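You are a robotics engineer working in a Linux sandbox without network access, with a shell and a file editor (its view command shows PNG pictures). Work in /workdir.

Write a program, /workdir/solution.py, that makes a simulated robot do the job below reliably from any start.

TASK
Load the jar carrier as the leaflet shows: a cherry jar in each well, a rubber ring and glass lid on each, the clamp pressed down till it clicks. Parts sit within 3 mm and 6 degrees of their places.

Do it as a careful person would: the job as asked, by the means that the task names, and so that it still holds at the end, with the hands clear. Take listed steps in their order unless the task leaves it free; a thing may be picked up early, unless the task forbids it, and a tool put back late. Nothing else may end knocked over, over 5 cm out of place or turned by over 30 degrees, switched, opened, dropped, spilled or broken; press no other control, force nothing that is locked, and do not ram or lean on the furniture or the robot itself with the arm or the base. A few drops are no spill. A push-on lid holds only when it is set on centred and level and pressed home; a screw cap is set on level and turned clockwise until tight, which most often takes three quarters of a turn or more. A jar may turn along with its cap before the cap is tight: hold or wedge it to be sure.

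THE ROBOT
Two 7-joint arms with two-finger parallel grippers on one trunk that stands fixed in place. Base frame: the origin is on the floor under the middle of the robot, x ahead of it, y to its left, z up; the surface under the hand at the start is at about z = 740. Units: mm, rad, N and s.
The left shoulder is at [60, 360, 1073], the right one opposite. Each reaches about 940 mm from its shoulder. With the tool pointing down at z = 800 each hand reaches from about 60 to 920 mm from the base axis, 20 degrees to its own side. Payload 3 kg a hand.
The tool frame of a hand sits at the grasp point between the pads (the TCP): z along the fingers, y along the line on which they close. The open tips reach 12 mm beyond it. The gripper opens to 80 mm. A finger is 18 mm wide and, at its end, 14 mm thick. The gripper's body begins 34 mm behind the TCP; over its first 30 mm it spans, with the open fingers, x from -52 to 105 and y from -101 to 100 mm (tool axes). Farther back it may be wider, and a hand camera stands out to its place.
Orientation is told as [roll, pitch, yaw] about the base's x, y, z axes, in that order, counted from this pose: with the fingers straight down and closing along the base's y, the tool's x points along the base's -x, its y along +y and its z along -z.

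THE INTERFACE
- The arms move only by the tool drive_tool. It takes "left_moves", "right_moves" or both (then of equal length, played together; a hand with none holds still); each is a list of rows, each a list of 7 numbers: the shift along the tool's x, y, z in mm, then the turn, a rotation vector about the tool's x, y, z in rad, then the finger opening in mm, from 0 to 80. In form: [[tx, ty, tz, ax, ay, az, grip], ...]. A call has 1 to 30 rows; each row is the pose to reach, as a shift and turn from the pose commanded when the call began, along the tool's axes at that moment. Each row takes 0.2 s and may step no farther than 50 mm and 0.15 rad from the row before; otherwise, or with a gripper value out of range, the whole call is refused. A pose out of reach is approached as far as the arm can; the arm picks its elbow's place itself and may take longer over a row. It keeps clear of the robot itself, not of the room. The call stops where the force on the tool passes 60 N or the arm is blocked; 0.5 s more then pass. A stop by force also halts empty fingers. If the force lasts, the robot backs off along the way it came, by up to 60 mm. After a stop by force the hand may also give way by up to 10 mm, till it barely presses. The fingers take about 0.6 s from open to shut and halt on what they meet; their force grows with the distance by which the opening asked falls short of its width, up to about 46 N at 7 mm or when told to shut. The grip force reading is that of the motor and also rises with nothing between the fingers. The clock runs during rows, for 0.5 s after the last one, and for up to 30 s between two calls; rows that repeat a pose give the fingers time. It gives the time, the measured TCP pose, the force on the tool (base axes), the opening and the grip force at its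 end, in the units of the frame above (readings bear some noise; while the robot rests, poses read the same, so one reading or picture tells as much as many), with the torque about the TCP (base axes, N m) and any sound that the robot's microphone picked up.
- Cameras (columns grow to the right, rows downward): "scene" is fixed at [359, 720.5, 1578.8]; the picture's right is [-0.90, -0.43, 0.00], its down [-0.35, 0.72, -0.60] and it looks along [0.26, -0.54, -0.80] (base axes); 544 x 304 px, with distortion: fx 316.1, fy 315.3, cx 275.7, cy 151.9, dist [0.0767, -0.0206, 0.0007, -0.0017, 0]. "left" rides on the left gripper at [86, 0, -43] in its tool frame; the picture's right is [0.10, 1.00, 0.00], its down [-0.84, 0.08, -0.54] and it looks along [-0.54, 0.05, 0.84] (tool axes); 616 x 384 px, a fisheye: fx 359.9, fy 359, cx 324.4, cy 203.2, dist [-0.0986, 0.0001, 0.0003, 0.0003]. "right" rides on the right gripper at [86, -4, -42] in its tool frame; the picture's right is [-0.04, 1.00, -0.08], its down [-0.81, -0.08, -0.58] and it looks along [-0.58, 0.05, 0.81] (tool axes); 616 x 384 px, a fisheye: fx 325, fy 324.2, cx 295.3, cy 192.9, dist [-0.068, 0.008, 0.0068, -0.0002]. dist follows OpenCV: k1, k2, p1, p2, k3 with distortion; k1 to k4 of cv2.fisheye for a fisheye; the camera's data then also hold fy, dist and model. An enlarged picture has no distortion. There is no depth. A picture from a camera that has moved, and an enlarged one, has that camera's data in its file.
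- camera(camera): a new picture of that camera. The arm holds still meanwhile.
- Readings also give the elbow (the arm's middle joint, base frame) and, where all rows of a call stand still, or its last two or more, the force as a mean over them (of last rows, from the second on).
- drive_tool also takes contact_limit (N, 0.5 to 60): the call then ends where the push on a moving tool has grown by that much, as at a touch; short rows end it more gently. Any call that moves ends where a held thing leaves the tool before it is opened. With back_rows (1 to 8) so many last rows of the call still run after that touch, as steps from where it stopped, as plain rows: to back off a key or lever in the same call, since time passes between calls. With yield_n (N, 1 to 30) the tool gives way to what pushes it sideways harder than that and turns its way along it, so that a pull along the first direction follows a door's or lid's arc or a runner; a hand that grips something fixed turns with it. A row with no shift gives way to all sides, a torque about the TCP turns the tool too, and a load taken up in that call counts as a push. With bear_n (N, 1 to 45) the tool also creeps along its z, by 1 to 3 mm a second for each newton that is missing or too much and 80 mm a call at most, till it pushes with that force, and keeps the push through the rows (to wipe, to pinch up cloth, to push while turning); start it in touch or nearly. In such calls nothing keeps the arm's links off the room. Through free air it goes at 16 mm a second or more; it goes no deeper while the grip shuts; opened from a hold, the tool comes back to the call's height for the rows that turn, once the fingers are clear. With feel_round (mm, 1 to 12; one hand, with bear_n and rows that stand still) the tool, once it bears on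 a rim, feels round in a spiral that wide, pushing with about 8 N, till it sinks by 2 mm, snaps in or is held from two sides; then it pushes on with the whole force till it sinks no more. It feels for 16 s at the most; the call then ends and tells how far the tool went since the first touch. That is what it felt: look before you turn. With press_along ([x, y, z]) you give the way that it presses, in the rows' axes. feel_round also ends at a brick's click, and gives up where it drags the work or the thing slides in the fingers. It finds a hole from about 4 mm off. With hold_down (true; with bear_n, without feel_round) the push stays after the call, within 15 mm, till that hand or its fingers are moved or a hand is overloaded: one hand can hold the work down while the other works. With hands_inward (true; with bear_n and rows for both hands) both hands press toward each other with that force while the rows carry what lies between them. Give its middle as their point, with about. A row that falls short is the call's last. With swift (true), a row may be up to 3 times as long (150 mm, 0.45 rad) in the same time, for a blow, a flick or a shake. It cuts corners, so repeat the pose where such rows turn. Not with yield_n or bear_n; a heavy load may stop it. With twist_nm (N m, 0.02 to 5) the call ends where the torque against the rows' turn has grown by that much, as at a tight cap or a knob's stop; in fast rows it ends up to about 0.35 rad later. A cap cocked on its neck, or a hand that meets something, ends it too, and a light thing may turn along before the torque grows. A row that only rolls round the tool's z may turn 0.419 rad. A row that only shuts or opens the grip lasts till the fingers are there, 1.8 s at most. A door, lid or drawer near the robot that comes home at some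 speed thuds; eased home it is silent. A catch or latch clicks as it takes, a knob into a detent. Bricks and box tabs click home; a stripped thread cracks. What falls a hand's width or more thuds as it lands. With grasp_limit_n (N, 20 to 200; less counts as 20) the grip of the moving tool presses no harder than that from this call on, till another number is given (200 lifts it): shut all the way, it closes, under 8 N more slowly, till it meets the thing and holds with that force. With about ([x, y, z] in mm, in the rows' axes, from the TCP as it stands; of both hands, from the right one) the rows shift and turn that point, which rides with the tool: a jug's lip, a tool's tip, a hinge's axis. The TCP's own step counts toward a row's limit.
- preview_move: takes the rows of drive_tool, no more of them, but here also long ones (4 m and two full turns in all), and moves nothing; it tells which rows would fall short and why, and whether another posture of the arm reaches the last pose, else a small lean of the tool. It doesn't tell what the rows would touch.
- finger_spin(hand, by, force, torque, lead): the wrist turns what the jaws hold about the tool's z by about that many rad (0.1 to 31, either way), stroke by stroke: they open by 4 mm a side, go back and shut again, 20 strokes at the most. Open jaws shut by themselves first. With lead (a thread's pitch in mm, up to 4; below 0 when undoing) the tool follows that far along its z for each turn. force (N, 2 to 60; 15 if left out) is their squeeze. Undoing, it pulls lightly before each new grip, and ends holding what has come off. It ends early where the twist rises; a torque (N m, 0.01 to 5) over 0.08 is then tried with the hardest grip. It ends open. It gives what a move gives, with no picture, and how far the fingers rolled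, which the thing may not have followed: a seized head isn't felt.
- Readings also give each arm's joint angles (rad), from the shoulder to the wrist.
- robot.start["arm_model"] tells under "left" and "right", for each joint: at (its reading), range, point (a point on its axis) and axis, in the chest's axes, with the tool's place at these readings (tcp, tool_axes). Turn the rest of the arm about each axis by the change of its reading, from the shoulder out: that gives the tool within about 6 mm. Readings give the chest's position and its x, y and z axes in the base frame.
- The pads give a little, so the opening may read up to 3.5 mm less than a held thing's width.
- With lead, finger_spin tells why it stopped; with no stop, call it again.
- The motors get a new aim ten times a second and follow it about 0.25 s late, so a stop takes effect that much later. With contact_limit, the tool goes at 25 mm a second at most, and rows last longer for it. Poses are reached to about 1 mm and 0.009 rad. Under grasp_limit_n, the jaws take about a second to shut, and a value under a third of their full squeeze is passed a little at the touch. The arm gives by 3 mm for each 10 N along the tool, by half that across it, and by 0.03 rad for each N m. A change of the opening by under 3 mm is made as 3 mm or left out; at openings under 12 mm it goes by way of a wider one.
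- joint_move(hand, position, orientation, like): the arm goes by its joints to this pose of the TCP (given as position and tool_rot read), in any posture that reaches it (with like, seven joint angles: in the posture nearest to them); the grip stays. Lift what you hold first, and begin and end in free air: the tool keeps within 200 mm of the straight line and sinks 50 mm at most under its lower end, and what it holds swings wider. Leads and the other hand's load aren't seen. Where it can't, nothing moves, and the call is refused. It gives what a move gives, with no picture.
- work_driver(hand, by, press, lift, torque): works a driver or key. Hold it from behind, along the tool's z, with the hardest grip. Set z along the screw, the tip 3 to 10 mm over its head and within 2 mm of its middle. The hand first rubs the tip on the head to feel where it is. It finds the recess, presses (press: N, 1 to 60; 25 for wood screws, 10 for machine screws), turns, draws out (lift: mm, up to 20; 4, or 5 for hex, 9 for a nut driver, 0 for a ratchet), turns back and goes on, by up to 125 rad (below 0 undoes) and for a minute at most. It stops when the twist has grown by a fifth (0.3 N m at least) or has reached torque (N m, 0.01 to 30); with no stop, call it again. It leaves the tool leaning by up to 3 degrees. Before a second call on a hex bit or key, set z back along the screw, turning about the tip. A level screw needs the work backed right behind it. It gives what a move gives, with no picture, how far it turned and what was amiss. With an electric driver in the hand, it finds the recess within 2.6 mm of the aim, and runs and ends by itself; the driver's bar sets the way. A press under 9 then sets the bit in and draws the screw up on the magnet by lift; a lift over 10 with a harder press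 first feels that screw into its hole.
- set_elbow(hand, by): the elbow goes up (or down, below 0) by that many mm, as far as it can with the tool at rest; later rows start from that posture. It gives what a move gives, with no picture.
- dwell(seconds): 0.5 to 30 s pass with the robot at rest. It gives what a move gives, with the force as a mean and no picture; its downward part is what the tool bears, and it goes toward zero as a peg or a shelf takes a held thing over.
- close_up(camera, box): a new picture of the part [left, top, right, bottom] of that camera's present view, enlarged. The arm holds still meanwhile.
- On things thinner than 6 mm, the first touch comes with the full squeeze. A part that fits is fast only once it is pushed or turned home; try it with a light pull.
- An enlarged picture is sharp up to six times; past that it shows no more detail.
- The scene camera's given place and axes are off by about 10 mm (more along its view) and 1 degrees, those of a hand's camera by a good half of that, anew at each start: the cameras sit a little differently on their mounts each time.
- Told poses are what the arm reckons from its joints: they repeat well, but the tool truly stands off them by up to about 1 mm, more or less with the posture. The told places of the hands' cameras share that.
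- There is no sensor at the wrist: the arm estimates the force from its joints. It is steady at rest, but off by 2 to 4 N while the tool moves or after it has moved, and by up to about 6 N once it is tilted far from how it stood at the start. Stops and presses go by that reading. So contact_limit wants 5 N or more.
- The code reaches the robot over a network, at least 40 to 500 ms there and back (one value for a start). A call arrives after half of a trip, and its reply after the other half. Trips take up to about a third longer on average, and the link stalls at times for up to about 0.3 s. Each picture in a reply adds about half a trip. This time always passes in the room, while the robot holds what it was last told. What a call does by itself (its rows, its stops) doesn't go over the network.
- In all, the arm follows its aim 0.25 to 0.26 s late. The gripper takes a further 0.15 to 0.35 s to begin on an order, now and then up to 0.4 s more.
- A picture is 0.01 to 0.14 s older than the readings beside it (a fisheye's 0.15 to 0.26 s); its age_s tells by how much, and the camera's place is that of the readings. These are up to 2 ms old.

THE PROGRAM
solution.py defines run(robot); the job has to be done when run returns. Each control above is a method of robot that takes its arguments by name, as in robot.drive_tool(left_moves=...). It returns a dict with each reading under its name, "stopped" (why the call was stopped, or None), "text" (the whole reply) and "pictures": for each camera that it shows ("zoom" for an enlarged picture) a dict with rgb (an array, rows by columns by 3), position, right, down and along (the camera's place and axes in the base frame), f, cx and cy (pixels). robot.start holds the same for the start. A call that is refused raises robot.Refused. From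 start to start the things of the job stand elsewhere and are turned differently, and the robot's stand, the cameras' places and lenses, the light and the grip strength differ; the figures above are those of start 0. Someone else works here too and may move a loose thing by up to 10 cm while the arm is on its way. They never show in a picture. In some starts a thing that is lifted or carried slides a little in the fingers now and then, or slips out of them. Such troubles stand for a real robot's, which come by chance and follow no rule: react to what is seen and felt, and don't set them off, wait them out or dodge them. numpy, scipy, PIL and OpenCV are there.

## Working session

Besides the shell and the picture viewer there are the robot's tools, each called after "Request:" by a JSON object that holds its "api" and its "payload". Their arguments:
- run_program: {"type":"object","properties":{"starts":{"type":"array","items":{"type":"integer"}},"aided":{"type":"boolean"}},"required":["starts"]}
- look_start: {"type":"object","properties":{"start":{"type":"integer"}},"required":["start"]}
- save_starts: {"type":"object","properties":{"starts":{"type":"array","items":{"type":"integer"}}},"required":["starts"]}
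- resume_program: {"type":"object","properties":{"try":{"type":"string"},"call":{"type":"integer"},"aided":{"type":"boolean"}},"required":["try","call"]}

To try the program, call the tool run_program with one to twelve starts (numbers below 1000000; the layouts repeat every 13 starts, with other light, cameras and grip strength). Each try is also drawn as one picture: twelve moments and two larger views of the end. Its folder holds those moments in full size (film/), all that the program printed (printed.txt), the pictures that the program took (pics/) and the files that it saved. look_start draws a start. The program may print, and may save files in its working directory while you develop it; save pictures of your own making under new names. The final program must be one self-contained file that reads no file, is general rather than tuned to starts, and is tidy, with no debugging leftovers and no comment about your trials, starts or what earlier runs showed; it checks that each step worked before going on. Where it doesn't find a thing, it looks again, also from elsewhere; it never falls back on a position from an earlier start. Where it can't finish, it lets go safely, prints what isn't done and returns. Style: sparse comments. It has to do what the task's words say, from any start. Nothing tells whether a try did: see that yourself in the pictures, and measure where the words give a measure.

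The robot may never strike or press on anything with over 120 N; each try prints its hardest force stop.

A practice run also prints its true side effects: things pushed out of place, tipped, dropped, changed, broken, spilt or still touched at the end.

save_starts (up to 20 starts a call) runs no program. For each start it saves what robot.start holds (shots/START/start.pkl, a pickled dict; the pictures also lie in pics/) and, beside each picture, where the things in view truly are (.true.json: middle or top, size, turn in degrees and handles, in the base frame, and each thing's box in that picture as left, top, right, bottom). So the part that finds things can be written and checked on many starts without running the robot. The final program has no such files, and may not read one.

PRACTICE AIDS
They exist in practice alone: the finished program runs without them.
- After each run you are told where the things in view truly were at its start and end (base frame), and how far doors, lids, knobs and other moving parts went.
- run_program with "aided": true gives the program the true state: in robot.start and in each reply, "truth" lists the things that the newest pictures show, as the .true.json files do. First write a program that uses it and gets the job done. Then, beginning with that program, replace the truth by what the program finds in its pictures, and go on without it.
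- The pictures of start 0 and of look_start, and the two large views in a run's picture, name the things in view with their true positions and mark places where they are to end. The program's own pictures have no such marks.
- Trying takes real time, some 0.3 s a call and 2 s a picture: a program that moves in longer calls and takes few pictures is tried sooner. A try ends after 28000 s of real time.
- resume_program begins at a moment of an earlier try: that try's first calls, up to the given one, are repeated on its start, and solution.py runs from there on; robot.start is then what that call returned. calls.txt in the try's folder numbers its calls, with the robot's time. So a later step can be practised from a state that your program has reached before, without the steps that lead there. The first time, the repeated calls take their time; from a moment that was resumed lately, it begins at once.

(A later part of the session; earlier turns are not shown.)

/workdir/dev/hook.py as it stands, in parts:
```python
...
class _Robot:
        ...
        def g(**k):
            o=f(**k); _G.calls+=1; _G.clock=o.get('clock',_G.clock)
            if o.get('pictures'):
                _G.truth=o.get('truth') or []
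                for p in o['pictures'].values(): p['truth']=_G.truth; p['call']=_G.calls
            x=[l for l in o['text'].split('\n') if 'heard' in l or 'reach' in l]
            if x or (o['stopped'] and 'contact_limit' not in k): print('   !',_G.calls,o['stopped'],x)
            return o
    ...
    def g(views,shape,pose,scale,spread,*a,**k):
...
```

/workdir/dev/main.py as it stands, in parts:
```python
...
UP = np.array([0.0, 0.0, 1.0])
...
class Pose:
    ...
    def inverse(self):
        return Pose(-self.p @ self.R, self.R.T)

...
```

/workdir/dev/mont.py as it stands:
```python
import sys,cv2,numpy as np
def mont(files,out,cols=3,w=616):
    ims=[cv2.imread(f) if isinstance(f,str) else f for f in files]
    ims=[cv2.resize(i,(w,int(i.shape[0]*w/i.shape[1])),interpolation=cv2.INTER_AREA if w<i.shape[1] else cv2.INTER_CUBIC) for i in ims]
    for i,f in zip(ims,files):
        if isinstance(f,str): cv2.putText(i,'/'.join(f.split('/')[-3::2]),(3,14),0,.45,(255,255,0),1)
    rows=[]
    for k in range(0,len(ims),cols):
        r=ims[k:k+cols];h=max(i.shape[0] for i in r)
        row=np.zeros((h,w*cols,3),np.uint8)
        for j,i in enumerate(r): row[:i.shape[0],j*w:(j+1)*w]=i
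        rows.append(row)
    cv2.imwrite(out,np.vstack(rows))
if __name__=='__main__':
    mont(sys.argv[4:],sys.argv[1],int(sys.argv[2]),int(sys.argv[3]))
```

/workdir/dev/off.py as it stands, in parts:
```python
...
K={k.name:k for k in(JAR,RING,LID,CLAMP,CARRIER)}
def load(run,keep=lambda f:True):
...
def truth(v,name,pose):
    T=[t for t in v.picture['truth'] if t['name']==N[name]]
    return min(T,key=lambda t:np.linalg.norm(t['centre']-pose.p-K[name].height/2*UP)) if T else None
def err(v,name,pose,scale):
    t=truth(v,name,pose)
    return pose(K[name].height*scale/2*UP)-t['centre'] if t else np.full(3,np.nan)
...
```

```bash
cd /workdir; for s in 0 2 9 11 12; do echo == $s; grep -E -B2 "Trying again|NOT SEATED|   ! |reseat" runs/012_start$s/printed.txt | cut -c1-190; tail -2 runs/012_start$s/printed.txt; done
```

```text
== 0
   fit 43 calibrate ring q 0.44 moved [-7.6  1.2 -4.1] err [ 0.4  0.7 -8.7] tilt 0.0/11
   fit 43 calibrate ring_edges q 0.90 moved [-8.4  0.4  0. ] err [-0.7 -0.1 -4.6] tilt 10.7/11
Trying again: the views for calibrating the camera disagree
--
   fit 102 calibrate ring q 0.47 moved [-19.1  -5.   -2.5] err [-11.1  -3.   -6.8] tilt 0.0/11
   fit 102 calibrate ring_edges q 0.85 moved [-8.1 -2.   0. ] err [-0.3 -0.  -4.4] tilt 10.8/11
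Trying again: the views for calibrating the camera disagree
--
[231 486s] set_down left 
   fit 232 check_hold ring_edges q 1.00 moved [-2.3 -1.7  0. ] err [ 0.6 -0.6  1.6] tilt 6.3/5
   ! 233 None ['left hand out of reach, approached as far as the arm can: row 13 (row 13: the arm is stretched; short by 5.0 mm and 0.122 rad)']
Trying again: the left arm did not get there
--
   fit 402 check_hold lid_edges q 0.84 moved [2.2 0.1 0.3] err [ 1.6  0.4 -0.7] tilt 1.4/0
   fit 403 check_seat jar_edges q 0.63 moved [2.1 0.4 0. ] err [ 0.2 -0.   0. ] tilt 0.0/0
   ! 404 None ['right hand out of reach, approached as far as the arm can: row 6 (row 6: the arm is stretched; short by 5.0 mm and 0.0 rad)']
Trying again: something is in the way of the lid
--
   lower 508 left 4.3 xy [ 0.1 -0.3] z 100.5 F [-1.3, 2.0, 1.4] stopped in row 24 (left hand):
[508 1021s] press left
   ! 509 stopped in row 9 (left hand): the force on the tool changed by as much as was asked; the commanded pose now lies on the row's line, as far along as the tool got ['heard: snap']
The carrier is loaded and the clamp has clicked.
cpu 36 real 1361
== 2
   lower 149 left 3.4 xy [1.  0.7] z 87.0 F [-0.6, -0.2, 0.7] stopped in row 11 (left hand):
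   fit 154 check_seated ring_edges q 1.00 moved [1.8 2.1 5.1] err [-0.1 -0.2  0.5] tilt 12.4/12
[154 303s] reseat_ring left  
--
   lower 208 left 3.8 xy [0.9 0.2] z 87.3 F [0.3, -0.6, 5.3] 
   fit 213 check_seated ring_edges q 0.98 moved [-1.9  3.8  0.5] err [-1.2  0.2  0.9] tilt 0.5/0
[213 418s] reseat_ring right  
   lower 216 left 1.2 xy [0.6 0.8] z 89.8 F [-1.6, -0.3, 0.6] 
   fit 219 check_seated ring_edges q 0.98 moved [-1.6  4.1  0.4] err [-1.   0.5  0.8] tilt 0.1/0
[219 431s] reseat_ring right  
   lower 222 left 1.5 xy [0.7 0.3] z 90.1 F [-1.3, -0.2, 1.6] 
   fit 225 check_seated ring_edges q 0.98 moved [-1.4  4.   0.3] err [-0.8  0.3  0.7] tilt 0.1/0
[225 444s] reseat_ring right  
   lower 228 left 1.9 xy [ 0.1 -0.1] z 90.5 F [-0.8, -0.6, 0.6] 
NOT SEATED
--
   lower 244 left 3.7 xy [-0.1  0.4] z 87.3 F [0.1, -0.2, 1.0] stopped in row 10 (left hand):
   fit 249 check_seated ring_edges q 1.00 moved [-2.7  2.   6.2] err [-0.3  1.1  1.6] tilt 12.8/13
[249 492s] reseat_ring left  
--
   lower 332 left 10.9 xy [ 0.3 -0.1] z 100.3 F [-1.2, -1.0, 0.9] stopped in row 9 (left hand): 
   lower 333 left 15.2 xy [ 0.1 -0.2] z 100.2 F [-0.3, -2.1, 0.7] stopped in row 15 (left hand):
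   ! 334 stopped in row 20 (left hand): the force on the tool changed by as much as was asked; the commanded pose now lies on the row's line, as far along as the tool got ['heard: snap']
The carrier is loaded and the clamp has clicked.
cpu 16 real 935
== 9
   fit 69 check_hold jar_edges q 0.98 moved [ 0.2  0.7 -1.8] err [-0.8  0.2 -1.7] tilt 0.4/0
   fit 70 check_seat carrier_edges q 0.21 moved [ 1.2 -0.2  0. ] err [ 0.  -0.4  0.9] tilt 0.0/0 dyaw 0.2
Trying again: the carrier is not where it was
--
   stock jar(495,352)/7 jar(455,525)/5 jar(632,597)/3 clamp(757,477)/2 ring(502,250)/2 ring(515,165)/2 ring(857,10)/1 ring(847,-212)/1 lid(680,-272)/3 lid(685,-97)/2 lid(572,-97)/2 lid(545,-
   fit 91 check_carrier carrier q 0.34 moved [ 4.7 -1.9  0. ] err [-1.3  0.1  0.9] tilt 0.0/0 dyaw 0.2
Trying again: the carrier is not where it was
--
   fit 126 check_hold jar_edges q 0.98 moved [ 0.6 -2.1 -2.1] err [ 0.5  0.3 -1.4] tilt 0.5/0
   fit 127 check_seat carrier_edges q 0.20 moved [ 0.4 -1.2  0. ] err [-0.9 -0.7  0.9] tilt 0.0/0 dyaw -0.8
Trying again: the carrier is not where it was
--
   fit 194 check_hold jar_edges q 0.95 moved [ 0.5  0.4 -2. ] err [-0.6  0.5 -1.6] tilt 0.3/1
   fit 195 check_seat carrier_edges q 0.32 moved [-1.6 -2.3  0. ] err [-1.5 -1.4  0.9] tilt 0.0/0 dyaw 0.7
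Trying again: the carrier is not where it was
--
   fit 232 check_hold jar_edges q 0.81 moved [-1.9 -2.2 -1.5] err [-0.4 -1.2  0. ] tilt 2.4/0
   fit 233 check_seat carrier_edges q 0.22 moved [-0.3  0.1  0. ] err [-1.3  0.3  0.9] tilt 0.0/0 dyaw 1.1
Trying again: the carrier is not where it was
--
   fit 269 check_hold jar_edges q 0.97 moved [ 0.2 -1.5 -1.7] err [ 0.   0.7 -1.2] tilt 0.5/0
   fit 270 check_seat carrier_edges q 0.29 moved [ 0.4 -1.1  0. ] err [-0.9 -0.2  0.9] tilt 0.0/0 dyaw -0.5
Trying again: the carrier is not where it was
--
   lower 372 left 2.3 xy [ 0.4 -0.2] z 88.2 F [-0.7, 0.6, 4.1] 
   fit 377 check_seated ring_edges q 0.98 moved [-0.6 -3.3 -1.9] err [ 0.4  0.1 -0.9] tilt 0.2/0
[377 805s] reseat_ring left  
   lower 380 left 0.5 xy [ 0.2 -0.2] z 91.0 F [-0.3, 0.6, 2.0] 
   fit 383 check_seated ring_edges q 0.94 moved [-1.  -3.2 -1.6] err [-0.   0.2 -0.6] tilt 0.7/0
[383 820s] reseat_ring left  
   lower 386 left 0.9 xy [-0.4  0.4] z 91.4 F [0.2, 0.6, 1.5] 
   fit 389 check_seated ring_edges q 0.94 moved [-0.9 -3.2 -1.7] err [ 0.   0.2 -0.7] tilt 0.7/0
[389 835s] reseat_ring left  
   lower 392 left 0.8 xy [-0.5 -0. ] z 91.2 F [0.1, 0.3, 0.9] 
NOT SEATED
--
   fit 449 inspect lid q 0.37 moved [2.7 1.  0. ] err [-1.8  2.5  0.7] tilt 0.0/0
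   fit 449 inspect lid_edges q 0.90 moved [ 0.9 -1.3 -2.4] err [-0.9  1.2 -1.6] tilt 0.4/0
Trying again: the lid is not where it was
--
   fit 532 check_seated lid_edges q 0.89 moved [ 0.8  2.  -3. ] err [-0.1  0.6 -2.4] tilt 1.6/0
   fit 533 check_seated lid_edges q 0.90 moved [ 0.9  2.  -3. ] err [-0.1  0.6 -2.4] tilt 1.6/0
NOT SEATED
--
   fit 551 inspect lid q 0.34 moved [-1.5  1.6  0. ] err [-1.5  1.6  0.7] tilt 0.0/0
   fit 551 inspect lid_edges q 0.91 moved [ 0.8 -1.1 -2.3] err [-0.7  0.5 -1.5] tilt 0.4/0
Trying again: the lid is not where it was
--
   lower 602 left 2.6 xy [0.8 0.2] z 100.6 F [-1.6, 1.5, 5.8] 
[602 1320s] press left
   ! 603 stopped in row 10 (left hand): the force on the tool changed by as much as was asked; the commanded pose now lies on the row's line, as far along as the tool got ['heard: snap']
The carrier is loaded and the clamp has clicked.
cpu 50 real 1719
== 11
   lower 307 left 15.3 xy [0.1 0.1] z 102.8 F [1.6, -0.6, 1.6] stopped in row 16 (left hand):
   lower 308 left 19.2 xy [0.1 0. ] z 102.6 F [0.3, 0.0, 3.1] stopped in row 20 (left hand):
   ! 309 None ['heard: snap']
The carrier is loaded and the clamp has clicked.
cpu 16 real 1012
== 12
   lower 169 left 4.5 xy [0.3 0.1] z 93.0 F [0.7, 1.1, 0.9] stopped in row 7 (left hand): 
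   fit 174 check_seated ring_edges q 0.48 moved [-1.2  1.9  6.5] err [-2.1  3.2  2.8] tilt 2.9/10
[174 342s] reseat_ring left  
--
[272 538s] press left
   lower 273 left 11.0 xy [0.1 0.1] z 105.9 F [-0.1, -0.7, -0.2] stopped in row 8 (left hand): 
   ! 274 stopped in row 12 (left hand): the force on the tool changed by as much as was asked; the commanded pose now lies on the row's line, as far along as the tool got ['heard: snap']
The carrier is loaded and the clamp has clicked.
cpu 15 real 776
```

```bash
cd /workdir; ls runs/012_start0 runs/012_start0/film; cat runs/012_start2/printed.txt | cut -c1-170 | head -120
```

```text
runs/012_start0:
calls.txt
film
film.png
fits.pkl
pics
printed.txt
solution.py

runs/012_start0/film:
00_0s.png
01_39s.png
02_79s.png
03_119s.png
04_175s.png
05_246s.png
06_346s.png
07_489s.png
08_673s.png
09_789s.png
10_928s.png
11_1033s.png
[18 24s] take_stock 
   stock jar(360,315)/6 jar(367,627)/0 jar(417,467)/7 jar(337,410)/8 clamp(555,535)/5 ring(535,-165)/8 ring(625,-185)/11 ring(722,-125)/12 ring(842,-32)/17 lid(500,-107)/
[18 24s] touch_table right
   lower 23 left 18.6 xy [ 0.7 -0.2] z 5.6 F [1.0, -0.7, 0.8] stopped in row 22 (right hand)
   -> 733.6
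[24 45s] touch_table left
   lower 29 left 18.7 xy [0.4 0.3] z 5.7 F [0.1, -0.6, 1.6] stopped in row 21 (left hand):
   -> 733.7
[30 66s] calibrate left
   fit 33 calibrate lid q 0.88 moved [ 4.7  4.4 -0.2] err [-1.3 -0.6  0.4] tilt 0.0/0
   fit 35 calibrate lid q 0.80 moved [7.3 6.  6. ] err [1.3 1.  6.6] tilt 0.0/0
   fit 37 calibrate lid q 0.88 moved [5.9 4.6 6.3] err [-0.1 -0.4  7. ] tilt 0.0/0
   fit 39 calibrate lid q 0.96 moved [5.6 5.8 5.7] err [-0.4  0.8  6.3] tilt 0.0/0
   fit 41 calibrate lid q 0.90 moved [5.4 5.1 3.5] err [-0.6  0.1  4.2] tilt 0.0/0
   fit 43 calibrate lid q 0.83 moved [6.1 6.4 4.1] err [0.1 1.4 4.7] tilt 0.0/0
   fit 43 calibrate lid_edges q 0.77 moved [6.3 5.8 0. ] err [0.2 0.7 0.6] tilt 0.8/0
   -> 0.9894 [-0.7  0.8  7.2]
[43 86s] calibrate right
   fit 47 calibrate ring q 1.00 moved [ 9.5 -1.1 -9.9] err [ 1.5 -0.1 -9.8] tilt 0.0/0
   fit 49 calibrate ring q 1.00 moved [  9.6   2.5 -11.4] err [  1.6   3.5 -11.2] tilt 0.0/0
   fit 51 calibrate ring q 1.00 moved [10.4 -1.7 -8.5] err [ 2.4 -0.7 -8.3] tilt 0.0/0
   fit 53 calibrate ring q 1.00 moved [10.4  1.2 -8.2] err [ 2.4  2.2 -8.1] tilt 0.0/0
   fit 55 calibrate ring q 1.00 moved [ 7.   1.5 -7.8] err [-1.   2.5 -7.6] tilt 0.0/0
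   fit 57 calibrate ring q 1.00 moved [ 6.7 -1.7 -8. ] err [-1.3 -0.7 -7.8] tilt 0.0/0
   fit 57 calibrate ring_edges q 0.91 moved [ 8.3 -0.3  0. ] err [0.3 0.6 0.1] tilt 0.0/0
   -> 0.9888 [ 2.4 -1.8 -4.9]
[57 113s] take_stock 
   stock jar(362,317)/2 jar(365,625)/4 jar(417,472)/3 jar(337,415)/3 clamp(557,542)/2 ring(542,-165)/1 ring(635,-185)/1 ring(732,-122)/2 ring(857,-30)/2 lid(657,17)/2 lid
   fit 60 check_carrier carrier q 0.79 moved [5.  1.4 0. ] err [0.  0.4 0.5] tilt 0.0/0 dyaw 0.1
[60 126s] load jar 3
[60 126s] pick jar[362. 318. 734.] 
   fit 63 inspect jar q 0.96 moved [1.2 2.9 0. ] err [-0.3  0.4  1. ] tilt 0.0/0
   fit 63 inspect jar_edges q 0.74 moved [-4.6  3.7 -2.6] err [-1.9  2.3 -1.8] tilt 5.8/0
   lower 65 left 0.1 xy [ 0.2 -0.1] z 57.5 F [-1.9, 0.3, 2.4] 
   -> left True w 54.0 rot [-0.1 -0.1  0.2]
[67 138s] put left 3
   fit 69 check_hold jar_edges q 0.98 moved [-0.2  0.5  0.2] err [-0.9  0.7  0.7] tilt 0.2/0
   fit 70 check_seat carrier_edges q 0.38 moved [-0.4 -0.4  0. ] err [-0.4 -0.1  0.5] tilt 0.0/0 dyaw -0.0
   lower 72 left 2.8 xy [ 0.5 -0.1] z 62.1 F [-0.2, -0.8, 1.3] stopped in row 17 (left hand):
   fit 75 check_seated jar_edges q 0.98 moved [0.4 0.1 0.3] err [-0.5  0.1  1.3] tilt 0.2/0
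[75 153s] load jar 0
[75 153s] pick jar[418. 472. 734.] 
   fit 78 inspect jar q 0.95 moved [3.4 1.6 0. ] err [-0.1  0.1  1. ] tilt 0.0/0
   fit 78 inspect jar_edges q 0.97 moved [-0.5  0.2  0.8] err [-0.6  0.2  1.8] tilt 0.2/0
   lower 80 left 0.3 xy [-0.3  0.1] z 57.7 F [0.8, -1.1, 0.7] 
   -> left True w 54.0 rot [ 0.1  0.3 -0. ]
[82 166s] put left 0
   fit 84 check_hold jar_edges q 0.97 moved [-0.1 -0.6 -0.1] err [0.4 0.2 0.9] tilt 0.7/0
   fit 85 check_seat carrier_edges q 0.64 moved [0.7 1.1 0. ] err [0.3 1.  0.5] tilt 0.0/0 dyaw -0.2
   lower 87 left 3.2 xy [-0.5 -0.2] z 62.8 F [-0.4, -1.4, 0.5] stopped in row 17 (left hand):
   fit 90 check_seated jar_edges q 0.94 moved [-0.5  0.2  0.2] err [0.1 0.5 1.2] tilt 0.2/0
[90 178s] load jar 2
[90 178s] pick jar[338. 415. 734.] 
   fit 93 inspect jar q 0.96 moved [1.4 2.8 0. ] err [-0.1 -0.2  1. ] tilt 0.0/0
   fit 93 inspect jar_edges q 0.71 moved [ 4.4  3.9 -2.9] err [ 1.8  1.  -2.1] tilt 5.9/0
   lower 95 left 0.7 xy [-0.5  0. ] z 58.1 F [-0.5, -0.1, 2.0] 
   -> left True w 54.0 rot [  -0.2    0.4 -104.8]
[97 191s] put left 2
   fit 99 check_hold jar_edges q 0.97 moved [ 0.4  0.5 -0.2] err [-0.   0.5  0.7] tilt 0.2/0
   fit 100 check_seat carrier_edges q 0.80 moved [-1.  -0.6  0. ] err [-0.7  0.4  0.5] tilt 0.0/0 dyaw -0.0
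   lower 102 left 3.0 xy [0.7 0.1] z 62.8 F [-1.3, -1.0, 0.9] stopped in row 17 (left hand):
   fit 105 check_seated jar_edges q 0.98 moved [ 0.1 -0.6  0.6] err [-0.5  0.4  1.6] tilt 0.0/0
[105 205s] load jar 1
[105 205s] pick jar[365. 625. 734.] 
   fit 108 inspect jar q 0.98 moved [2.8 2.7 0. ] err [-0.2 -0.3  1. ] tilt 0.0/0
   fit 108 inspect jar_edges q 0.98 moved [-0.5  0.   0.8] err [-0.7 -0.4  1.9] tilt 0.2/0
   lower 110 left 1.2 xy [-0.1  0.1] z 58.6 F [-1.5, -1.5, 2.0] 
   -> left True w 53.6 rot [ 0.1  0.3 14.9]
[112 218s] put left 1
   fit 114 check_hold jar_edges q 0.99 moved [ 0.1 -0.3 -1.3] err [-0.5  0.7  0.3] tilt 0.6/0
   fit 115 check_seat carrier_edges q 0.89 moved [0.1 1.  0. ] err [-0.6  1.5  0.5] tilt 0.0/0 dyaw -0.1
   lower 117 left 2.7 xy [ 0.7 -0. ] z 63.6 F [0.0, -1.0, 1.9] stopped in row 17 (left hand):
   fit 120 check_seated jar_edges q 0.98 moved [0.  0.3 0.1] err [-0.8  0.8  1.1] tilt 0.2/0
[120 231s] load ring 3
[120 231s] pick ring[858. -30. 734.] 
   fit 124 inspect ring q 1.00 moved [3.  0.3 0. ] err [0.5 0.3 0.1] tilt 0.0/0
   fit 124 inspect ring_edges q 1.00 moved [ 0.1 -0.1  0.6] err [0.6 0.2 0.8] tilt 0.5/0
   lower 126 left 3.5 xy [-0.  -0.3] z 14.8 F [-0.4, -1.4, -0.1] stopped in row 11 (right hand)
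   -> right False w 4.0 rot [  0.5  28.9 180.3]
[129 254s] set_down right 
   fit 130 check_hold ring_edges q 1.00 moved [-3.8 -0.7  0. ] err [-0.  -0.4  1.7] tilt 1.9/2
   lower 133 left 2.2 xy [-0.1  0. ] z 15.6 F [0.0, -1.4, 5.4] 
[135 263s] pick ring[765. -30. 734.] 
   fit 139 inspect ring q 1.00 moved [-0.2  1.4  0. ] err [-0.2  0.4  0.1] tilt 0.0/0
   fit 139 inspect ring_edges q 1.00 moved [ 0.1  0.  -0.1] err [-0.1  0.5  0. ] tilt 0.3/0
   lower 141 left 2.3 xy [-0.1 -0.4] z 11.2 F [-1.3, -0.8, 4.2] 
   -> left True w 6.4 rot [ 0.1  0.  44.9]
[144 288s] put left 3
   fit 146 check_hold ring_edges q 0.88 moved [ 0.  -2.5  0. ] err [-1.1 -2.4 -1. ] tilt 0.7/2
   fit 147 check_seat jar_edges q 0.96 moved [ 1.1 -1.   0. ] err [-0.1  0.5  1. ] tilt 0.0/0
   lower 149 left 3.4 xy [1.  0.7] z 87.0 F [-0.6, -0.2, 0.7] stopped in row 11 (left hand):
   fit 154 check_seated ring_edges q 1.00 moved [1.8 2.1 5.1] err [-0.1 -0.2  0.5] tilt 12.4/12
[154 303s] reseat_ring left  
   lower 157 left 0.1 xy [0.4 0.4] z 88.7 F [0.6, -1.3, 2.7] 
   fit 160 check_seated ring_edges q 0.91 moved [ 1.   0.1 -0.6] err [-0.1 -0.4 -0.2] tilt 0.7/0
[160 317s] load ring 0
[160 317s] pick ring[ 732. -122.  734.] 
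   fit 164 inspect ring q 1.00 moved [ 2.8 -0.5  0. ] err [0.3 0.  0.1] tilt 0.0/0
   fit 164 inspect ring_edges q 1.00 moved [-0.1 -0.   0.2] err [ 0.1 -0.   0.3] tilt 0.1/0
   lower 166 left 2.9 xy [ 0.1 -0.3] z 11.8 F [-0.8, -0.3, 1.4] stopped in row 10 (right hand)
   -> right False w 5.8 rot [0.2 0.  0.2]
[169 337s] set_down right 
   fit 170 check_hold ring_edges q 1.00 moved [-0.5 -1.1  0. ] err [0.1 0.2 0.8] tilt 2.3/3
   lower 173 left 1.9 xy [0.3 0.1] z 12.9 F [-2.2, -1.4, 3.5] 
[175 346s] pick ring[750. -30. 734.] 
   fit 179 inspect ring q 1.00 moved [0.1 0.4 0. ] err [0.1 0.4 0.1] tilt 0.0/0
   fit 179 inspect ring_edges q 1.00 moved [-0. -0.  0.] err [0.  0.4 0.2] tilt 0.1/0
   lower 181 left 2.3 xy [-0.1 -0.1] z 11.2 F [-1.1, 1.0, 4.6] 
   -> left True w 5.2 rot [ 0.1 -0.3 14.7]
[184 370s] put left 0
   fit 186 check_hold ring_edges q 0.18 moved [-0.  -3.9  0. ] err [  3.7  -7.3 -14.3] tilt 6.3/42
   fit 187 check_seat jar_edges q 0.98 moved [ 0.2 -0.   0. ] err [-0.4  0.8  1. ] tilt 0.0/0
   lower 189 left 3.5 xy [0.1 0.3] z 87.1 F [-0.9, -0.9, 1.2] stopped in row 11 (left hand):
   fit 194 check_seated ring_edges q 0.97 moved [-0.   0.5  0.4] err [-0.4  0.3  0.8] tilt 0.2/0
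[194 384s] load ring 2
[194 384s] pick ring[ 542. -165.  734.] 
   fit 198 inspect ring q 1.00 moved [ 0.6 -0.4  0. ] err [0.1 0.6 0.1] tilt 0.0/0
   fit 198 inspect ring_edges q 1.00 moved [-0.1 -0.   0.1] err [0.  0.5 0.2] tilt 0.1/0
   lower 200 left 2.9 xy [0.5 0.3] z 11.8 F [-1.6, -1.4, 6.1] 
   -> right True w 6.4 rot [0.  0.  0.2]
```

```bash
cd /workdir; echo == 5; grep -v "calibrate\|inspect.*_edges" runs/012_start5/printed.txt | cut -c1-150 | sed -n '30,75p'; echo == 8; grep -v "calibrate\|inspect.*_edges" runs/012_start8/printed.txt | cut -c1-150 | grep -B12 -A8 -m1 "Trying again"
```

```text
== 5
[112 240s] put left 0
   fit 114 check_hold jar_edges q 0.91 moved [ 0.9  0.8 -0.8] err [-0.8  1.1  0.2] tilt 0.8/0
   fit 115 check_seat carrier_edges q 0.72 moved [0.  0.3 0. ] err [-0.7 -0.5  0.4] tilt 0.0/0 dyaw 0.0
   lower 117 left 4.0 xy [-0.  -0.1] z 67.9 F [-1.3, -0.2, -1.9] stopped in row 17 (left hand):
   fit 120 check_seated jar_edges q 0.96 moved [-0.4 -0.7  0.4] err [-1.1 -0.5  0.7] tilt 0.1/0
[120 255s] load jar 3
[120 255s] pick jar[420. 502. 745.] 
   fit 123 inspect jar q 0.98 moved [3.6 7.2 0. ] err [-0.4 -0.3  0. ] tilt 0.0/0
   lower 125 left 0.4 xy [ 0.2 -0.2] z 61.2 F [-1.2, 0.8, 2.1] 
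   -> left True w 58.9 rot [ -0.3  -0.1 -14.7]
[127 268s] put left 3
   fit 129 check_hold jar_edges q 0.98 moved [-0.1 -0.4 -0.5] err [-0.5  0.5  0.1] tilt 0.3/0
   fit 130 check_seat carrier_edges q 0.57 moved [0.5 0.2 0. ] err [-0.2 -0.3  0.4] tilt 0.0/0 dyaw -0.1
   lower 132 left 3.4 xy [ 0.2 -0.7] z 66.8 F [-0.8, 0.4, -1.9] stopped in row 17 (left hand):
   fit 135 check_seated jar_edges q 0.96 moved [ 0.6 -0.2  0.8] err [-0.2  0.4  1.1] tilt 0.1/0
[135 284s] load jar 1
[135 284s] pick jar[290. 558. 745.] 
   fit 138 inspect jar q 0.89 moved [4.8 4.2 0. ] err [-0.2  0.7  0. ] tilt 0.0/0
   lower 140 left 0.3 xy [-0.  -0.2] z 61.2 F [0.0, 1.0, 1.1] 
   -> left True w 59.2 rot [  0.    0.2 -90.1]
[142 298s] put left 1
   fit 144 check_hold jar_edges q 0.94 moved [ 0.1 -0.7  0.1] err [-0.1  0.   0.8] tilt 0.2/0
   fit 145 check_seat carrier_edges q 0.79 moved [-0.9 -0.   0. ] err [-1.1 -0.3  0.4] tilt 0.0/0 dyaw 0.1
   lower 147 left 3.6 xy [ 0.2 -0.3] z 66.7 F [1.2, 0.1, -1.0] stopped in row 17 (left hand):
   fit 150 check_seated jar_edges q 0.98 moved [ 0.2 -0.3  0.4] err [-0.6 -0.5  0.8] tilt 0.1/0
[150 311s] load jar 2
[150 311s] pick jar[358. 655. 745.] 
   fit 153 inspect jar q 0.98 moved [4.8 5.4 0. ] err [-0.7 -0.6  0. ] tilt 0.0/0
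   lower 155 left 0.6 xy [ 0.1 -0.1] z 61.5 F [-0.7, 0.5, 0.8] 
   -> left True w 58.6 rot [  0.   0. -30.]
[157 325s] put left 2
   fit 159 check_hold jar_edges q 0.58 moved [16.  -3.3 -2.2] err [10.  -0.7  3.9] tilt 10.0/0
   fit 160 check_seat carrier_edges q 0.91 moved [ 0. -1.  0.] err [-1.  -1.3  0.4] tilt 0.0/0 dyaw -0.0
   lower 162 left 18.4 xy [ 0.5 -0.1] z 85.2 F [0.1, 0.3, -2.3] stopped in row 6 (left hand): 
Trying again: the jar did not go home
[181 363s] take_stock 
   stock clamp(535,697)/1 ring(345,42)/2 ring(477,-205)/2 ring(575,22)/2 ring(762,125)/1 lid(385,252)/6 lid(550,-100)/4 lid(460,-77)/2 lid(685,22)/3 c
   fit 183 check_carrier carrier q 0.83 moved [-0.1  0.8  0. ] err [-1.2 -0.5  0.4] tilt 0.0/0 dyaw 0.2
[183 370s] load jar 2
[183 370s] set_down left
   fit 184 check_hold jar_edges q 0.51 moved [ 6.6  3.4 -3.8] err [ 9.3 -8.3  1. ] tilt 6.8/0
   lower 187 left 9.1 xy [0.7 0.3] z 74.7 F [-0.6, -1.1, -1.5] stopped in row 3 (left hand): 
Trying again: the spot is not free
[206 406s] take_stock 
   stock clamp(532,697)/1 ring(575,22)/2 ring(345,40)/2 ring(477,-205)/2 ring(762,125)/1 lid(550,-102)/4 lid(387,250)/4 lid(685,22)/3 lid(457,-80)/4 c
   fit 208 check_carrier carrier q 0.89 moved [ 0.  -0.4  0. ] err [-1.1 -0.9  0.4] tilt 0.0/0 dyaw 0.1
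== 8
[90 181s] pick jar[442. 590. 734.] 
   fit 93 inspect jar q 0.96 moved [-1.1  4.7  0. ] err [-0.6 -0.3 -0.1] tilt 0.0/0
   lower 95 left 0.6 xy [0.  1.2] z 55.6 F [0.7, 0.4, 0.9] 
   -> left True w 51.7 rot [  0.    0.  -75.5]
[97 194s] put left 2
   fit 99 check_hold jar_edges q 0.93 moved [ 0.2  0.1 -0.3] err [-0.8  0.3  0.4] tilt 0.2/0
   fit 100 check_seat carrier_edges q 0.73 moved [-1.6 -2.4  0. ] err [-1.3 -1.7  0. ] tilt 0.0/0 dyaw 0.1
   lower 102 left 2.9 xy [0.6 0.2] z 59.8 F [0.6, 0.9, -0.1] stopped in row 16 (left hand):
   fit 105 check_seated jar_edges q 0.98 moved [ 0.6 -0.2  0.5] err [-1.2 -0.5  0.1] tilt 0.2/0
[105 208s] load jar 1
[105 208s] pick jar[445. 762. 734.] 
   fit 108 inspect jar q 0.88 moved [6.3 2.  0. ] err [ 0.3 -0.5 -0.1] tilt 0.0/0
Trying again: something is in the way above the jar
[129 246s] take_stock 
   stock jar(447,762)/4 clamp(637,550)/1 ring(860,40)/3 ring(622,-70)/3 ring(572,75)/1 ring(720,292)/1 lid(655,72)/3 lid(672,-2)/3 lid(465,-82)/3 lid(
   fit 131 check_carrier carrier q 0.81 moved [0.5 1.  0. ] err [-0.8 -0.7  0. ] tilt 0.0/0 dyaw 0.3
[131 253s] load jar 1
[131 253s] pick jar[448. 762. 734.] 
   fit 134 inspect jar q 0.96 moved [3.8 2.6 0. ] err [ 0.3  0.1 -0.1] tilt 0.0/0
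   lower 136 left 2.5 xy [0.7 0.4] z 57.5 F [0.5, 0.3, 0.3] 
   -> left True w 51.7 rot [  0.1   0.2 -29.9]
```

```bash
cd /workdir; echo == 1; grep -v "calibrate\|inspect.*_edges" runs/012_start1/printed.txt | cut -c1-190 | grep -B12 -A8 -m1 "Trying again"; echo; sed -n 60,80p runs/012_start2/calls.txt | cut -c1-260; grep -h "calibrate.*_edges\|^   -> [01]\.\|^   -> 7" runs/012_start*/printed.txt | cut -c1-130
```

```text
== 1
   fit 78 inspect jar q 0.98 moved [3.5 1.7 0. ] err [ 0.  -0.3  0.2] tilt 0.0/0
   lower 80 left 0.2 xy [ 0.1 -0.2] z 59.9 F [-0.6, -0.2, 0.4] 
   -> left True w 56.5 rot [ 0.   0.2 15.1]
[82 165s] put left 0
   fit 84 check_hold jar_edges q 0.91 moved [ 0.3 -0.9 -0.9] err [-0.4 -0.2 -0.6] tilt 0.5/0
   fit 85 check_seat carrier_edges q 0.66 moved [0.3 1.6 0. ] err [0.6 0.7 0.8] tilt 0.0/0 dyaw -0.1
   lower 87 left 2.5 xy [0.2 0. ] z 65.2 F [-0.8, -0.5, 4.9] 
   fit 90 check_seated jar_edges q 0.93 moved [0.3 0.3 0.1] err [-0.   0.5  0.4] tilt 0.1/0
[90 178s] load jar 2
[90 178s] pick jar[355. 370. 741.] 
   fit 93 inspect jar q 0.99 moved [3.4 1.  0. ] err [-0.6 -0.   0.2] tilt 0.0/0
   lower 95 left 1.2 xy [0.5 0.3] z 60.9 F [-0.1, 0.3, -0.8] 
Trying again: the jar is not in the fingers
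[117 222s] take_stock 
   stock jar(400,305)/1 jar(317,465)/5 clamp(547,552)/2 ring(750,-22)/2 ring(440,-110)/2 ring(360,-40)/2 ring(907,-180)/4 lid(725,-130)/5 lid(527,-117)/0 lid(342,172)/7 lid(557,-207)/3 carri
   fit 119 check_carrier carrier q 0.91 moved [-0.7 -1.3  0. ] err [-1.1 -0.6  0.8] tilt 0.0/0 dyaw 0.2
[119 229s] load jar 2
[119 229s] pick jar[400. 305. 741.] 
   fit 122 inspect jar q 0.96 moved [1.1 0.7 0. ] err [ 0.1 -0.3  0.2] tilt 0.0/0
   lower 124 left 0.7 xy [0.4 0.2] z 60.4 F [-0.2, 1.3, 0.5] 
   -> left True w 56.7 rot [-0.1  0.4 15.3]

60 125.8 s close_up
61 127.7 s drive_tool
62 130.2 s drive_tool
63 130.3 s close_up
64 132.6 s drive_tool
65 135.4 s drive_tool
66 137.2 s drive_tool
67 138.2 s drive_tool
68 143.7 s drive_tool
69 143.8 s close_up
70 143.9 s close_up
71 146.0 s drive_tool
72 150.2 s drive_tool
73 151.4 s drive_tool
74 152.8 s drive_tool
75 152.8 s close_up
76 154.1 s drive_tool
77 157.7 s drive_tool
78 157.8 s close_up
79 160.1 s drive_tool
80 162.9 s drive_tool
   -> 739.8
   -> 740.1
   fit 43 calibrate ring_edges q 0.90 moved [-8.4  0.4  0. ] err [-0.7 -0.1 -4.6] tilt 10.7/11
   -> 740.1
   -> 740.2
   fit 88 calibrate jar_edges q 0.94 moved [3.  3.1 0. ] err [ 0.6 -0.5  0.5] tilt 0.2/0
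   -> 0.9878 [ 1.5  0.9 -4.9]
   fit 102 calibrate ring_edges q 0.85 moved [-8.1 -2.   0. ] err [-0.3 -0.  -4.4] tilt 10.8/11
   -> 739.8
   -> 739.8
   fit 146 calibrate jar_edges q 0.98 moved [1.8 2.9 0. ] err [-0.2 -0.2  0.1] tilt 0.1/0
   -> 0.9872 [ 1.5  0.7 -4.5]
   fit 160 calibrate ring_edges q 1.00 moved [-6.3  3.5  0. ] err [ 0.2 -0.   0.3] tilt 0.1/0
   -> 0.9874 [ 8.1  3.3 -3.1]
   -> 740.9
   -> 741.4
   fit 43 calibrate ring_edges q 0.88 moved [9.1 7.  0. ] err [-0.4 -0.   0.7] tilt 0.1/0
   -> 1.035 [-5.4  2.8  8.6]
   fit 57 calibrate ring_edges q 0.96 moved [6.2 8.9 0. ] err [-0.8  0.4  0.7] tilt 0.1/0
   -> 1.036 [-7.1  1.2  3. ]
   -> 747.9
   -> 747.6
   fit 43 calibrate lid_edges q 0.61 moved [ 0.6 -1.5  0. ] err [ 0.5 -0.5  0.7] tilt 1.1/0
   -> 0.993 [-3.1 -6.3  5.8]
   fit 57 calibrate ring_edges q 0.97 moved [ 0.4 -2.8  0. ] err [ 0.4 -0.3  0.2] tilt 0.1/0
   -> 0.9938 [ 4.7 -2.3  0.2]
   -> 748
   -> 748.6
   fit 103 calibrate jar_edges q 0.82 moved [-2.6  0.9  0. ] err [-0.5 -1.6  1.1] tilt 0.2/0
   -> 1.001 [-2.7 -5.8  5.6]
   fit 117 calibrate ring_edges q 1.00 moved [2. 3. 0.] err [0.5 0.  0.8] tilt 0.0/0
   -> 0.9954 [ 5.  -2.5 -0.6]
   -> 749.9
   -> 750
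   fit 43 calibrate lid_edges q 0.72 moved [-2.6  3.   0. ] err [0.3 0.5 0.1] tilt 0.7/0
   -> 1.026 [ 2.3 -1.2 -3. ]
   fit 57 calibrate ring_edges q 0.98 moved [-8.9  6.4  0. ] err [0.6 0.4 0.5] tilt 0.1/0
   -> 1.022 [ 2.1  6.3 -0.1]
   -> 736.2
   -> 734.3
   fit 43 calibrate ring_edges q 0.93 moved [ 3.3 -0.1  0. ] err [ 0.8 -0.6  0.8] tilt 0.3/0
   -> 1.051 [ 5.6 -3.9 -5.4]
   fit 57 calibrate ring_edges q 0.92 moved [-2.3  9.   0. ] err [ 0.7 -0.5  0.8] tilt 0.2/0
   -> 1.053 [ 3.7  5.5 -5. ]
   -> 733.6
   -> 733.7
   fit 43 calibrate lid_edges q 0.77 moved [6.3 5.8 0. ] err [0.2 0.7 0.6] tilt 0.8/0
   -> 0.9894 [-0.7  0.8  7.2]
   fit 57 calibrate ring_edges q 0.91 moved [ 8.3 -0.3  0. ] err [0.3 0.6 0.1] tilt 0.0/0
   -> 0.9888 [ 2.4 -1.8 -4.9]
   -> 743.1
   -> 741.8
   fit 43 calibrate ring_edges q 0.98 moved [-7.2  3.   0. ] err [0.3 0.5 1. ] tilt 0.1/0
   -> 1.009 [ 7.1 -0.5  0.6]
   fit 57 calibrate ring_edges q 0.95 moved [-1.1  5.1  0. ] err [0.9 0.1 1. ] tilt 0.0/0
   -> 1.004 [-3.  -0.9  1.9]
   -> 745
   -> 745.3
   fit 43 calibrate ring_edges q 0.97 moved [-0.9  3.8  0. ] err [-0.4 -0.2  0.7] tilt 0.1/0
   -> 1.058 [ 0.4 -0.2  2.3]
   -> 744.9
   -> 745.2
   fit 88 calibrate ring_edges q 1.00 moved [1.9 6.6 0. ] err [-0.1 -0.4  0.6] tilt 0.2/0
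   -> 1.065 [ 1.5 -0.9  1.4]
   fit 102 calibrate ring_edges q 1.00 moved [1.3 4.1 0. ] err [-0.7  0.1  0.6] tilt 0.2/0
   -> 1.059 [-3.3  1.7  0.6]
   -> 743
   -> 742.7
   fit 43 calibrate ring_edges q 0.81 moved [-2.7 -0.1  0. ] err [-0.2 -0.6  0.4] tilt 0.2/0
   -> 1.024 [ 2.9 -0.4  0.9]
   fit 57 calibrate ring_edges q 0.95 moved [0.1 2.1 0. ] err [ 0.1 -0.4  0.4] tilt 0.2/0
   -> 1.023 [ 3.8  2.2 -2.7]
   -> 730.7
   -> 729.9
   fit 43 calibrate jar_edges q 0.30 moved [8.6 9.2 0. ] err [-0.7 -1.  -4.2] tilt 5.4/0
   -> 730.3
   -> 730.6
   fit 88 calibrate jar_edges q 0.32 moved [-4.5 10.5  0. ] err [-1.8 -0.1 -4.2] tilt 10.4/0
   -> 730.6
   -> 731.4
   fit 133 calibrate jar_edges q 0.40 moved [2.5 6.5 0. ] err [-2.8  0.4 -4.3] tilt 6.1/0
   -> 730.8
   -> 731
   fit 178 calibrate jar_edges q 0.44 moved [ 6.6 10.   0. ] err [-0.   0.4 -5.6] tilt 7.4/0
   -> 730.4
   -> 730.7
   fit 223 calibrate jar_edges q 0.37 moved [ 0.8 10.2  0. ] err [-0.4 -0.6 -5.3] tilt 5.8/0
   -> 734.6
   -> 734.4
   fit 43 calibrate ring_edges q 0.94 moved [2.3 3.3 0. ] err [-0.7 -0.2 -0.1] tilt 0.3/0
   -> 0.9385 [-4.6  0.   7.9]
   fit 57 calibrate ring_edges q 0.99 moved [2.5 2.4 0. ] err [ 0.   0.4 -0.1] tilt 0.1/0
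   -> 0.9326 [-7.1 -1.9  4. ]
   -> 741.3
   -> 742
   fit 43 calibrate ring_edges q 0.99 moved [7.5 0.1 0. ] err [0.5 0.1 0.2] tilt 0.1/0
   -> 1.011 [-5.6 -3.9 13.4]
   fit 57 calibrate ring_edges q 1.00 moved [7.3 0.9 0. ] err [0.3 0.9 0.2] tilt 0.1/0
   -> 1.014 [-1.2 -1.1 -5.4]
```

View /workdir/runs/012_start4/film.png

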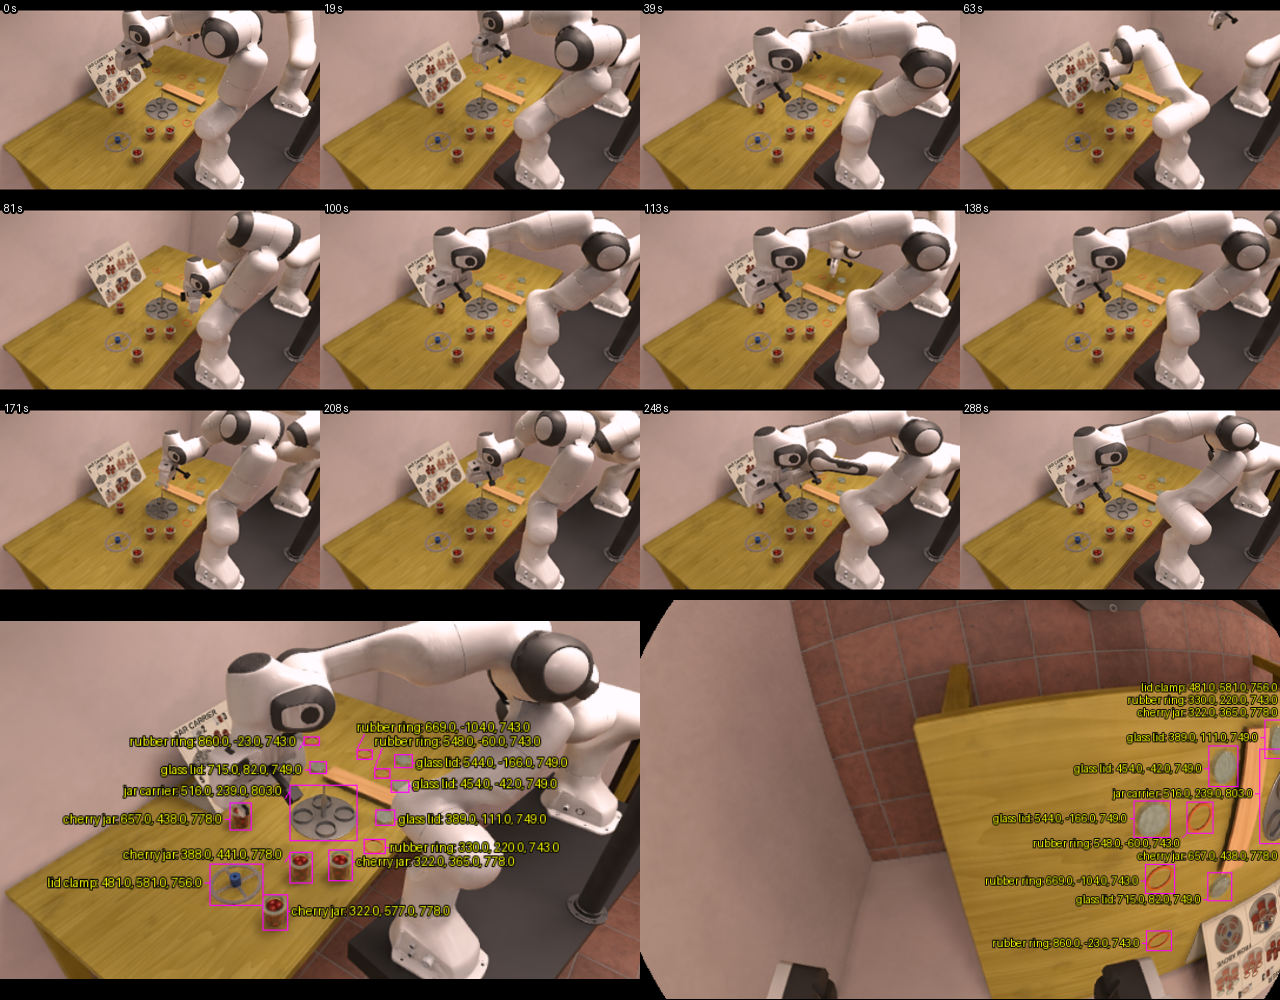

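```bash
cd /workdir/dev; cat > t_slide.py <<'E'
from off import *
for f in load(sys.argv[1],lambda f:f['where']=='check_hold'):
    v=f['v'];g=Pose(*f['guess']);t=truth(v,f['name'],g)
    if not t: continue
    d=(np.array(t['centre'])-g(K[f['name']].height*f['scale']/2*UP))@v.tool.R
    if np.linalg.norm(d)>3.5 or f['q']<0.6 or t.get('tilt',0)>4: print(f['run'],f['call'],f['name'],'true shift in tool',d,'abs',v.tool.inverse()(np.array(t['centre'])),'tilt',t.get('tilt'),'q %.2f'%f['q'],'err',err(v,f['name'],Pose(*f['result']),f['scale']))
E
python t_slide.py '01[12]_start*'; cd ..; grep -v "   fit\|stock " runs/012_start1/printed.txt | cut -c1-230 | sed -n '24,60p'
```

```text
011_start3 176 ring true shift in tool [-2.3  4.   8.8] abs [ -1.9 -21.7  20.4] tilt 28 q 0.28 err [-4.1  1.9  8.8]
011_start3 194 ring true shift in tool [-2.  -3.1  8.3] abs [-2.2 22.5 19.7] tilt 27 q 0.27 err [2.2 8.9 1.7]
012_start0 232 ring true shift in tool [-3.4  1.   0.4] abs [ -8.2 -24.5  13.1] tilt 5 q 1.00 err [ 0.6 -0.6  1.6]
012_start0 255 ring true shift in tool [-1.3  0.5  0. ] abs [ -8.4 -23.9  12.1] tilt 20 q 1.00 err [ 0.3 -0.9  0. ]
012_start0 288 ring true shift in tool [-2.5 -3.8  7.6] abs [-2.9 20.7 18.9] tilt 35 q 0.28 err [ 1.8 -1.3  7.6]
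012_start1 178 ring true shift in tool [-1.2  1.4 -0. ] abs [ -1.1 -25.6  11.5] tilt 5 q 1.00 err [-0.4 -0.6 -0. ]
012_start10 244 ring true shift in tool [-1.1  0.8 -0.2] abs [ -0.8 -24.3  12.1] tilt 5 q 0.96 err [ 0.7  3.1 -0.2]
012_start11 183 ring true shift in tool [-0.3 -1.7  2.9] abs [ 0.1 24.3 14.4] tilt 8 q 0.97 err [-2.  -0.8  2.9]
012_start11 201 ring true shift in tool [-0.2  0.5  1.9] abs [ -0.5 -25.2  13.3] tilt 8 q 0.97 err [-1.5  1.   1.9]
012_start12 130 ring true shift in tool [-0.5  0.8  1. ] abs [ -0.6 -26.   12.1] tilt 7 q 0.99 err [ 0.3 -0.7  1. ]
012_start12 166 ring true shift in tool [-0.3 -1.7  2.7] abs [-0.2 24.7 14.1] tilt 14 q 0.79 err [-1.3  1.5  2.6]
012_start12 190 ring true shift in tool [-1.   0.2  1.1] abs [ -1.4 -25.6  12.1] tilt 9 q 0.97 err [-0.8 -0.2  1.1]
012_start2 130 ring true shift in tool [-4.1  0.2 -0.3] abs [-11.  -24.8  11.9] tilt 2 q 1.00 err [-0.  -0.4  1.7]
012_start2 186 ring true shift in tool [  1.2   4.7 -14.3] abs [  1.3 -20.5  -2.3] tilt 42 q 0.18 err [  3.7  -7.3 -14.3]
012_start5 159 jar true shift in tool [ 0.4 -0.1  6.6] abs [ 0.8 -0.2 29.1] tilt 0 q 0.58 err [10.  -0.7  3.9]
012_start5 184 jar true shift in tool [7.1 6.6 4.5] abs [ 0.4 -0.1 29.5] tilt 0 q 0.51 err [ 9.3 -8.3  1. ]
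012_start5 209 jar true shift in tool [9.6 4.3 8.7] abs [-1.7  0.6 37.3] tilt 3 q 0.58 err [ 8.3 -3.7  8.6]
012_start8 197 ring true shift in tool [-0.8 -2.4  6.5] abs [-0.8 21.4 18.1] tilt 22 q 0.30 err [-1.8  1.9  6.5]
012_start8 215 ring true shift in tool [ 2.2 -0.2  3.2] abs [ -6.1 -24.   14.5] tilt 1 q 1.00 err [-0.  -0.8  1.2]
012_start8 230 ring true shift in tool [ 0.3 -0.3  1.3] abs [ 0.  23.3 13. ] tilt 5 q 0.94 err [-1.5  0.5  1.3]
012_start8 277 lid true shift in tool [-0.5 -0.3  5.3] abs [-0.6 -0.6 14.5] tilt 0 q 0.57 err [2.3 0.2 7.3]
012_start8 302 lid true shift in tool [-2.2  0.1  6.4] abs [-0.5 -0.5 13.9] tilt 1 q 0.70 err [-4.7  0.9  6.7]
012_start8 326 lid true shift in tool [-5.8  1.   7.1] abs [-1.7 -0.2 14.4] tilt 3 q 0.67 err [-4.7 -0.2  5.7]
012_start8 351 lid true shift in tool [-4.2  0.7  5.1] abs [-1.1  0.1 13.8] tilt 8 q 0.75 err [-2.9 -0.7  3.4]
012_start8 376 lid true shift in tool [-2.8  0.2  3.2] abs [-1.1 -0.  13.8] tilt 10 q 0.73 err [-2.7  0.8  3.1]
012_start9 354 ring true shift in tool [-3.   0.  -0.7] abs [-9.9 25.8 12.1] tilt 5 q 1.00 err [0.9 1.5 0.8]
012_start9 404 ring true shift in tool [-0.6 -0.8  1.3] abs [-0.1 24.6 12.8] tilt 8 q 0.89 err [-1.4  2.8  1.2]
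[90 178s] pick jar[355. 370. 741.] 
   lower 95 left 1.2 xy [0.5 0.3] z 60.9 F [-0.1, 0.3, -0.8] 
Trying again: the jar is not in the fingers
[119 229s] load jar 2
[119 229s] pick jar[400. 305. 741.] 
   lower 124 left 0.7 xy [0.4 0.2] z 60.4 F [-0.2, 1.3, 0.5] 
   -> left True w 56.7 rot [-0.1  0.4 15.3]
[126 242s] put left 2
   lower 131 left 2.5 xy [0.2 0.2] z 65.6 F [-0.3, 2.4, 4.7] 
[134 255s] load jar 1
[134 255s] pick jar[318. 465. 741.] 
   lower 139 left 1.6 xy [-0.1  0.1] z 61.2 F [-0.5, 0.1, 0.7] 
   -> left True w 57.4 rot [ 0.3  0.4 30.1]
[141 268s] put left 1
   lower 146 left 2.5 xy [0.7 0.3] z 66.4 F [-1.0, 0.4, 0.5] stopped in row 17 (left hand):
[149 281s] load ring 3
[149 281s] pick ring[360. -40. 741.] 
   lower 155 left 2.6 xy [ 0.7 -0. ] z 11.6 F [0.1, 1.7, 4.3] 
   -> right True w 5.9 rot [ 0.2  0.1 15. ]
[158 301s] put right 3
   lower 163 left 3.5 xy [0.  0.4] z 91.0 F [-0.1, 0.5, 1.9] 
[168 315s] load ring 0
[168 315s] pick ring[ 440. -110.  741.] 
   lower 173 left 2.9 xy [0.1 0.6] z 12.0 F [0.1, 3.0, 3.4] 
   -> right True w 6.7 rot [ 0.1 -0.3 59.9]
[176 331s] put right 0
Trying again: something is in the way of the ring
   ! 182 None ['right hand out of reach, approached as far as the arm can: row 6 (row 6: the arm would meet the other arm; short by 15.0 mm and 0.052 rad)']
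Trying again: the right arm did not get there
   ! 183 None ['right hand out of reach, approached as far as the arm can: row 1 (row 1: the arm would meet the other arm; short by 28.0 mm and 0.052 rad)']
Trying again: the right arm did not get there
   ! 184 None ['right hand out of reach, approached as far as the arm can: row 1 (row 1: the arm would meet the other arm; short by 25.0 mm and 0.017 rad)']
Trying again: the right arm did not get there
   ! 185 None ['right hand out of reach, approached as far as the arm can: row 1 (row 1: the arm would meet the other arm; short by 27.0 mm and 0.087 rad)']
Trying again: the right arm did not get there
Not finished: too many setbacks
   ! 186 None ['right hand out of reach, approached as far as the arm can: row 1 (row 1: the arm would meet the other arm; short by 29.0 mm and 0.017 rad)']
```

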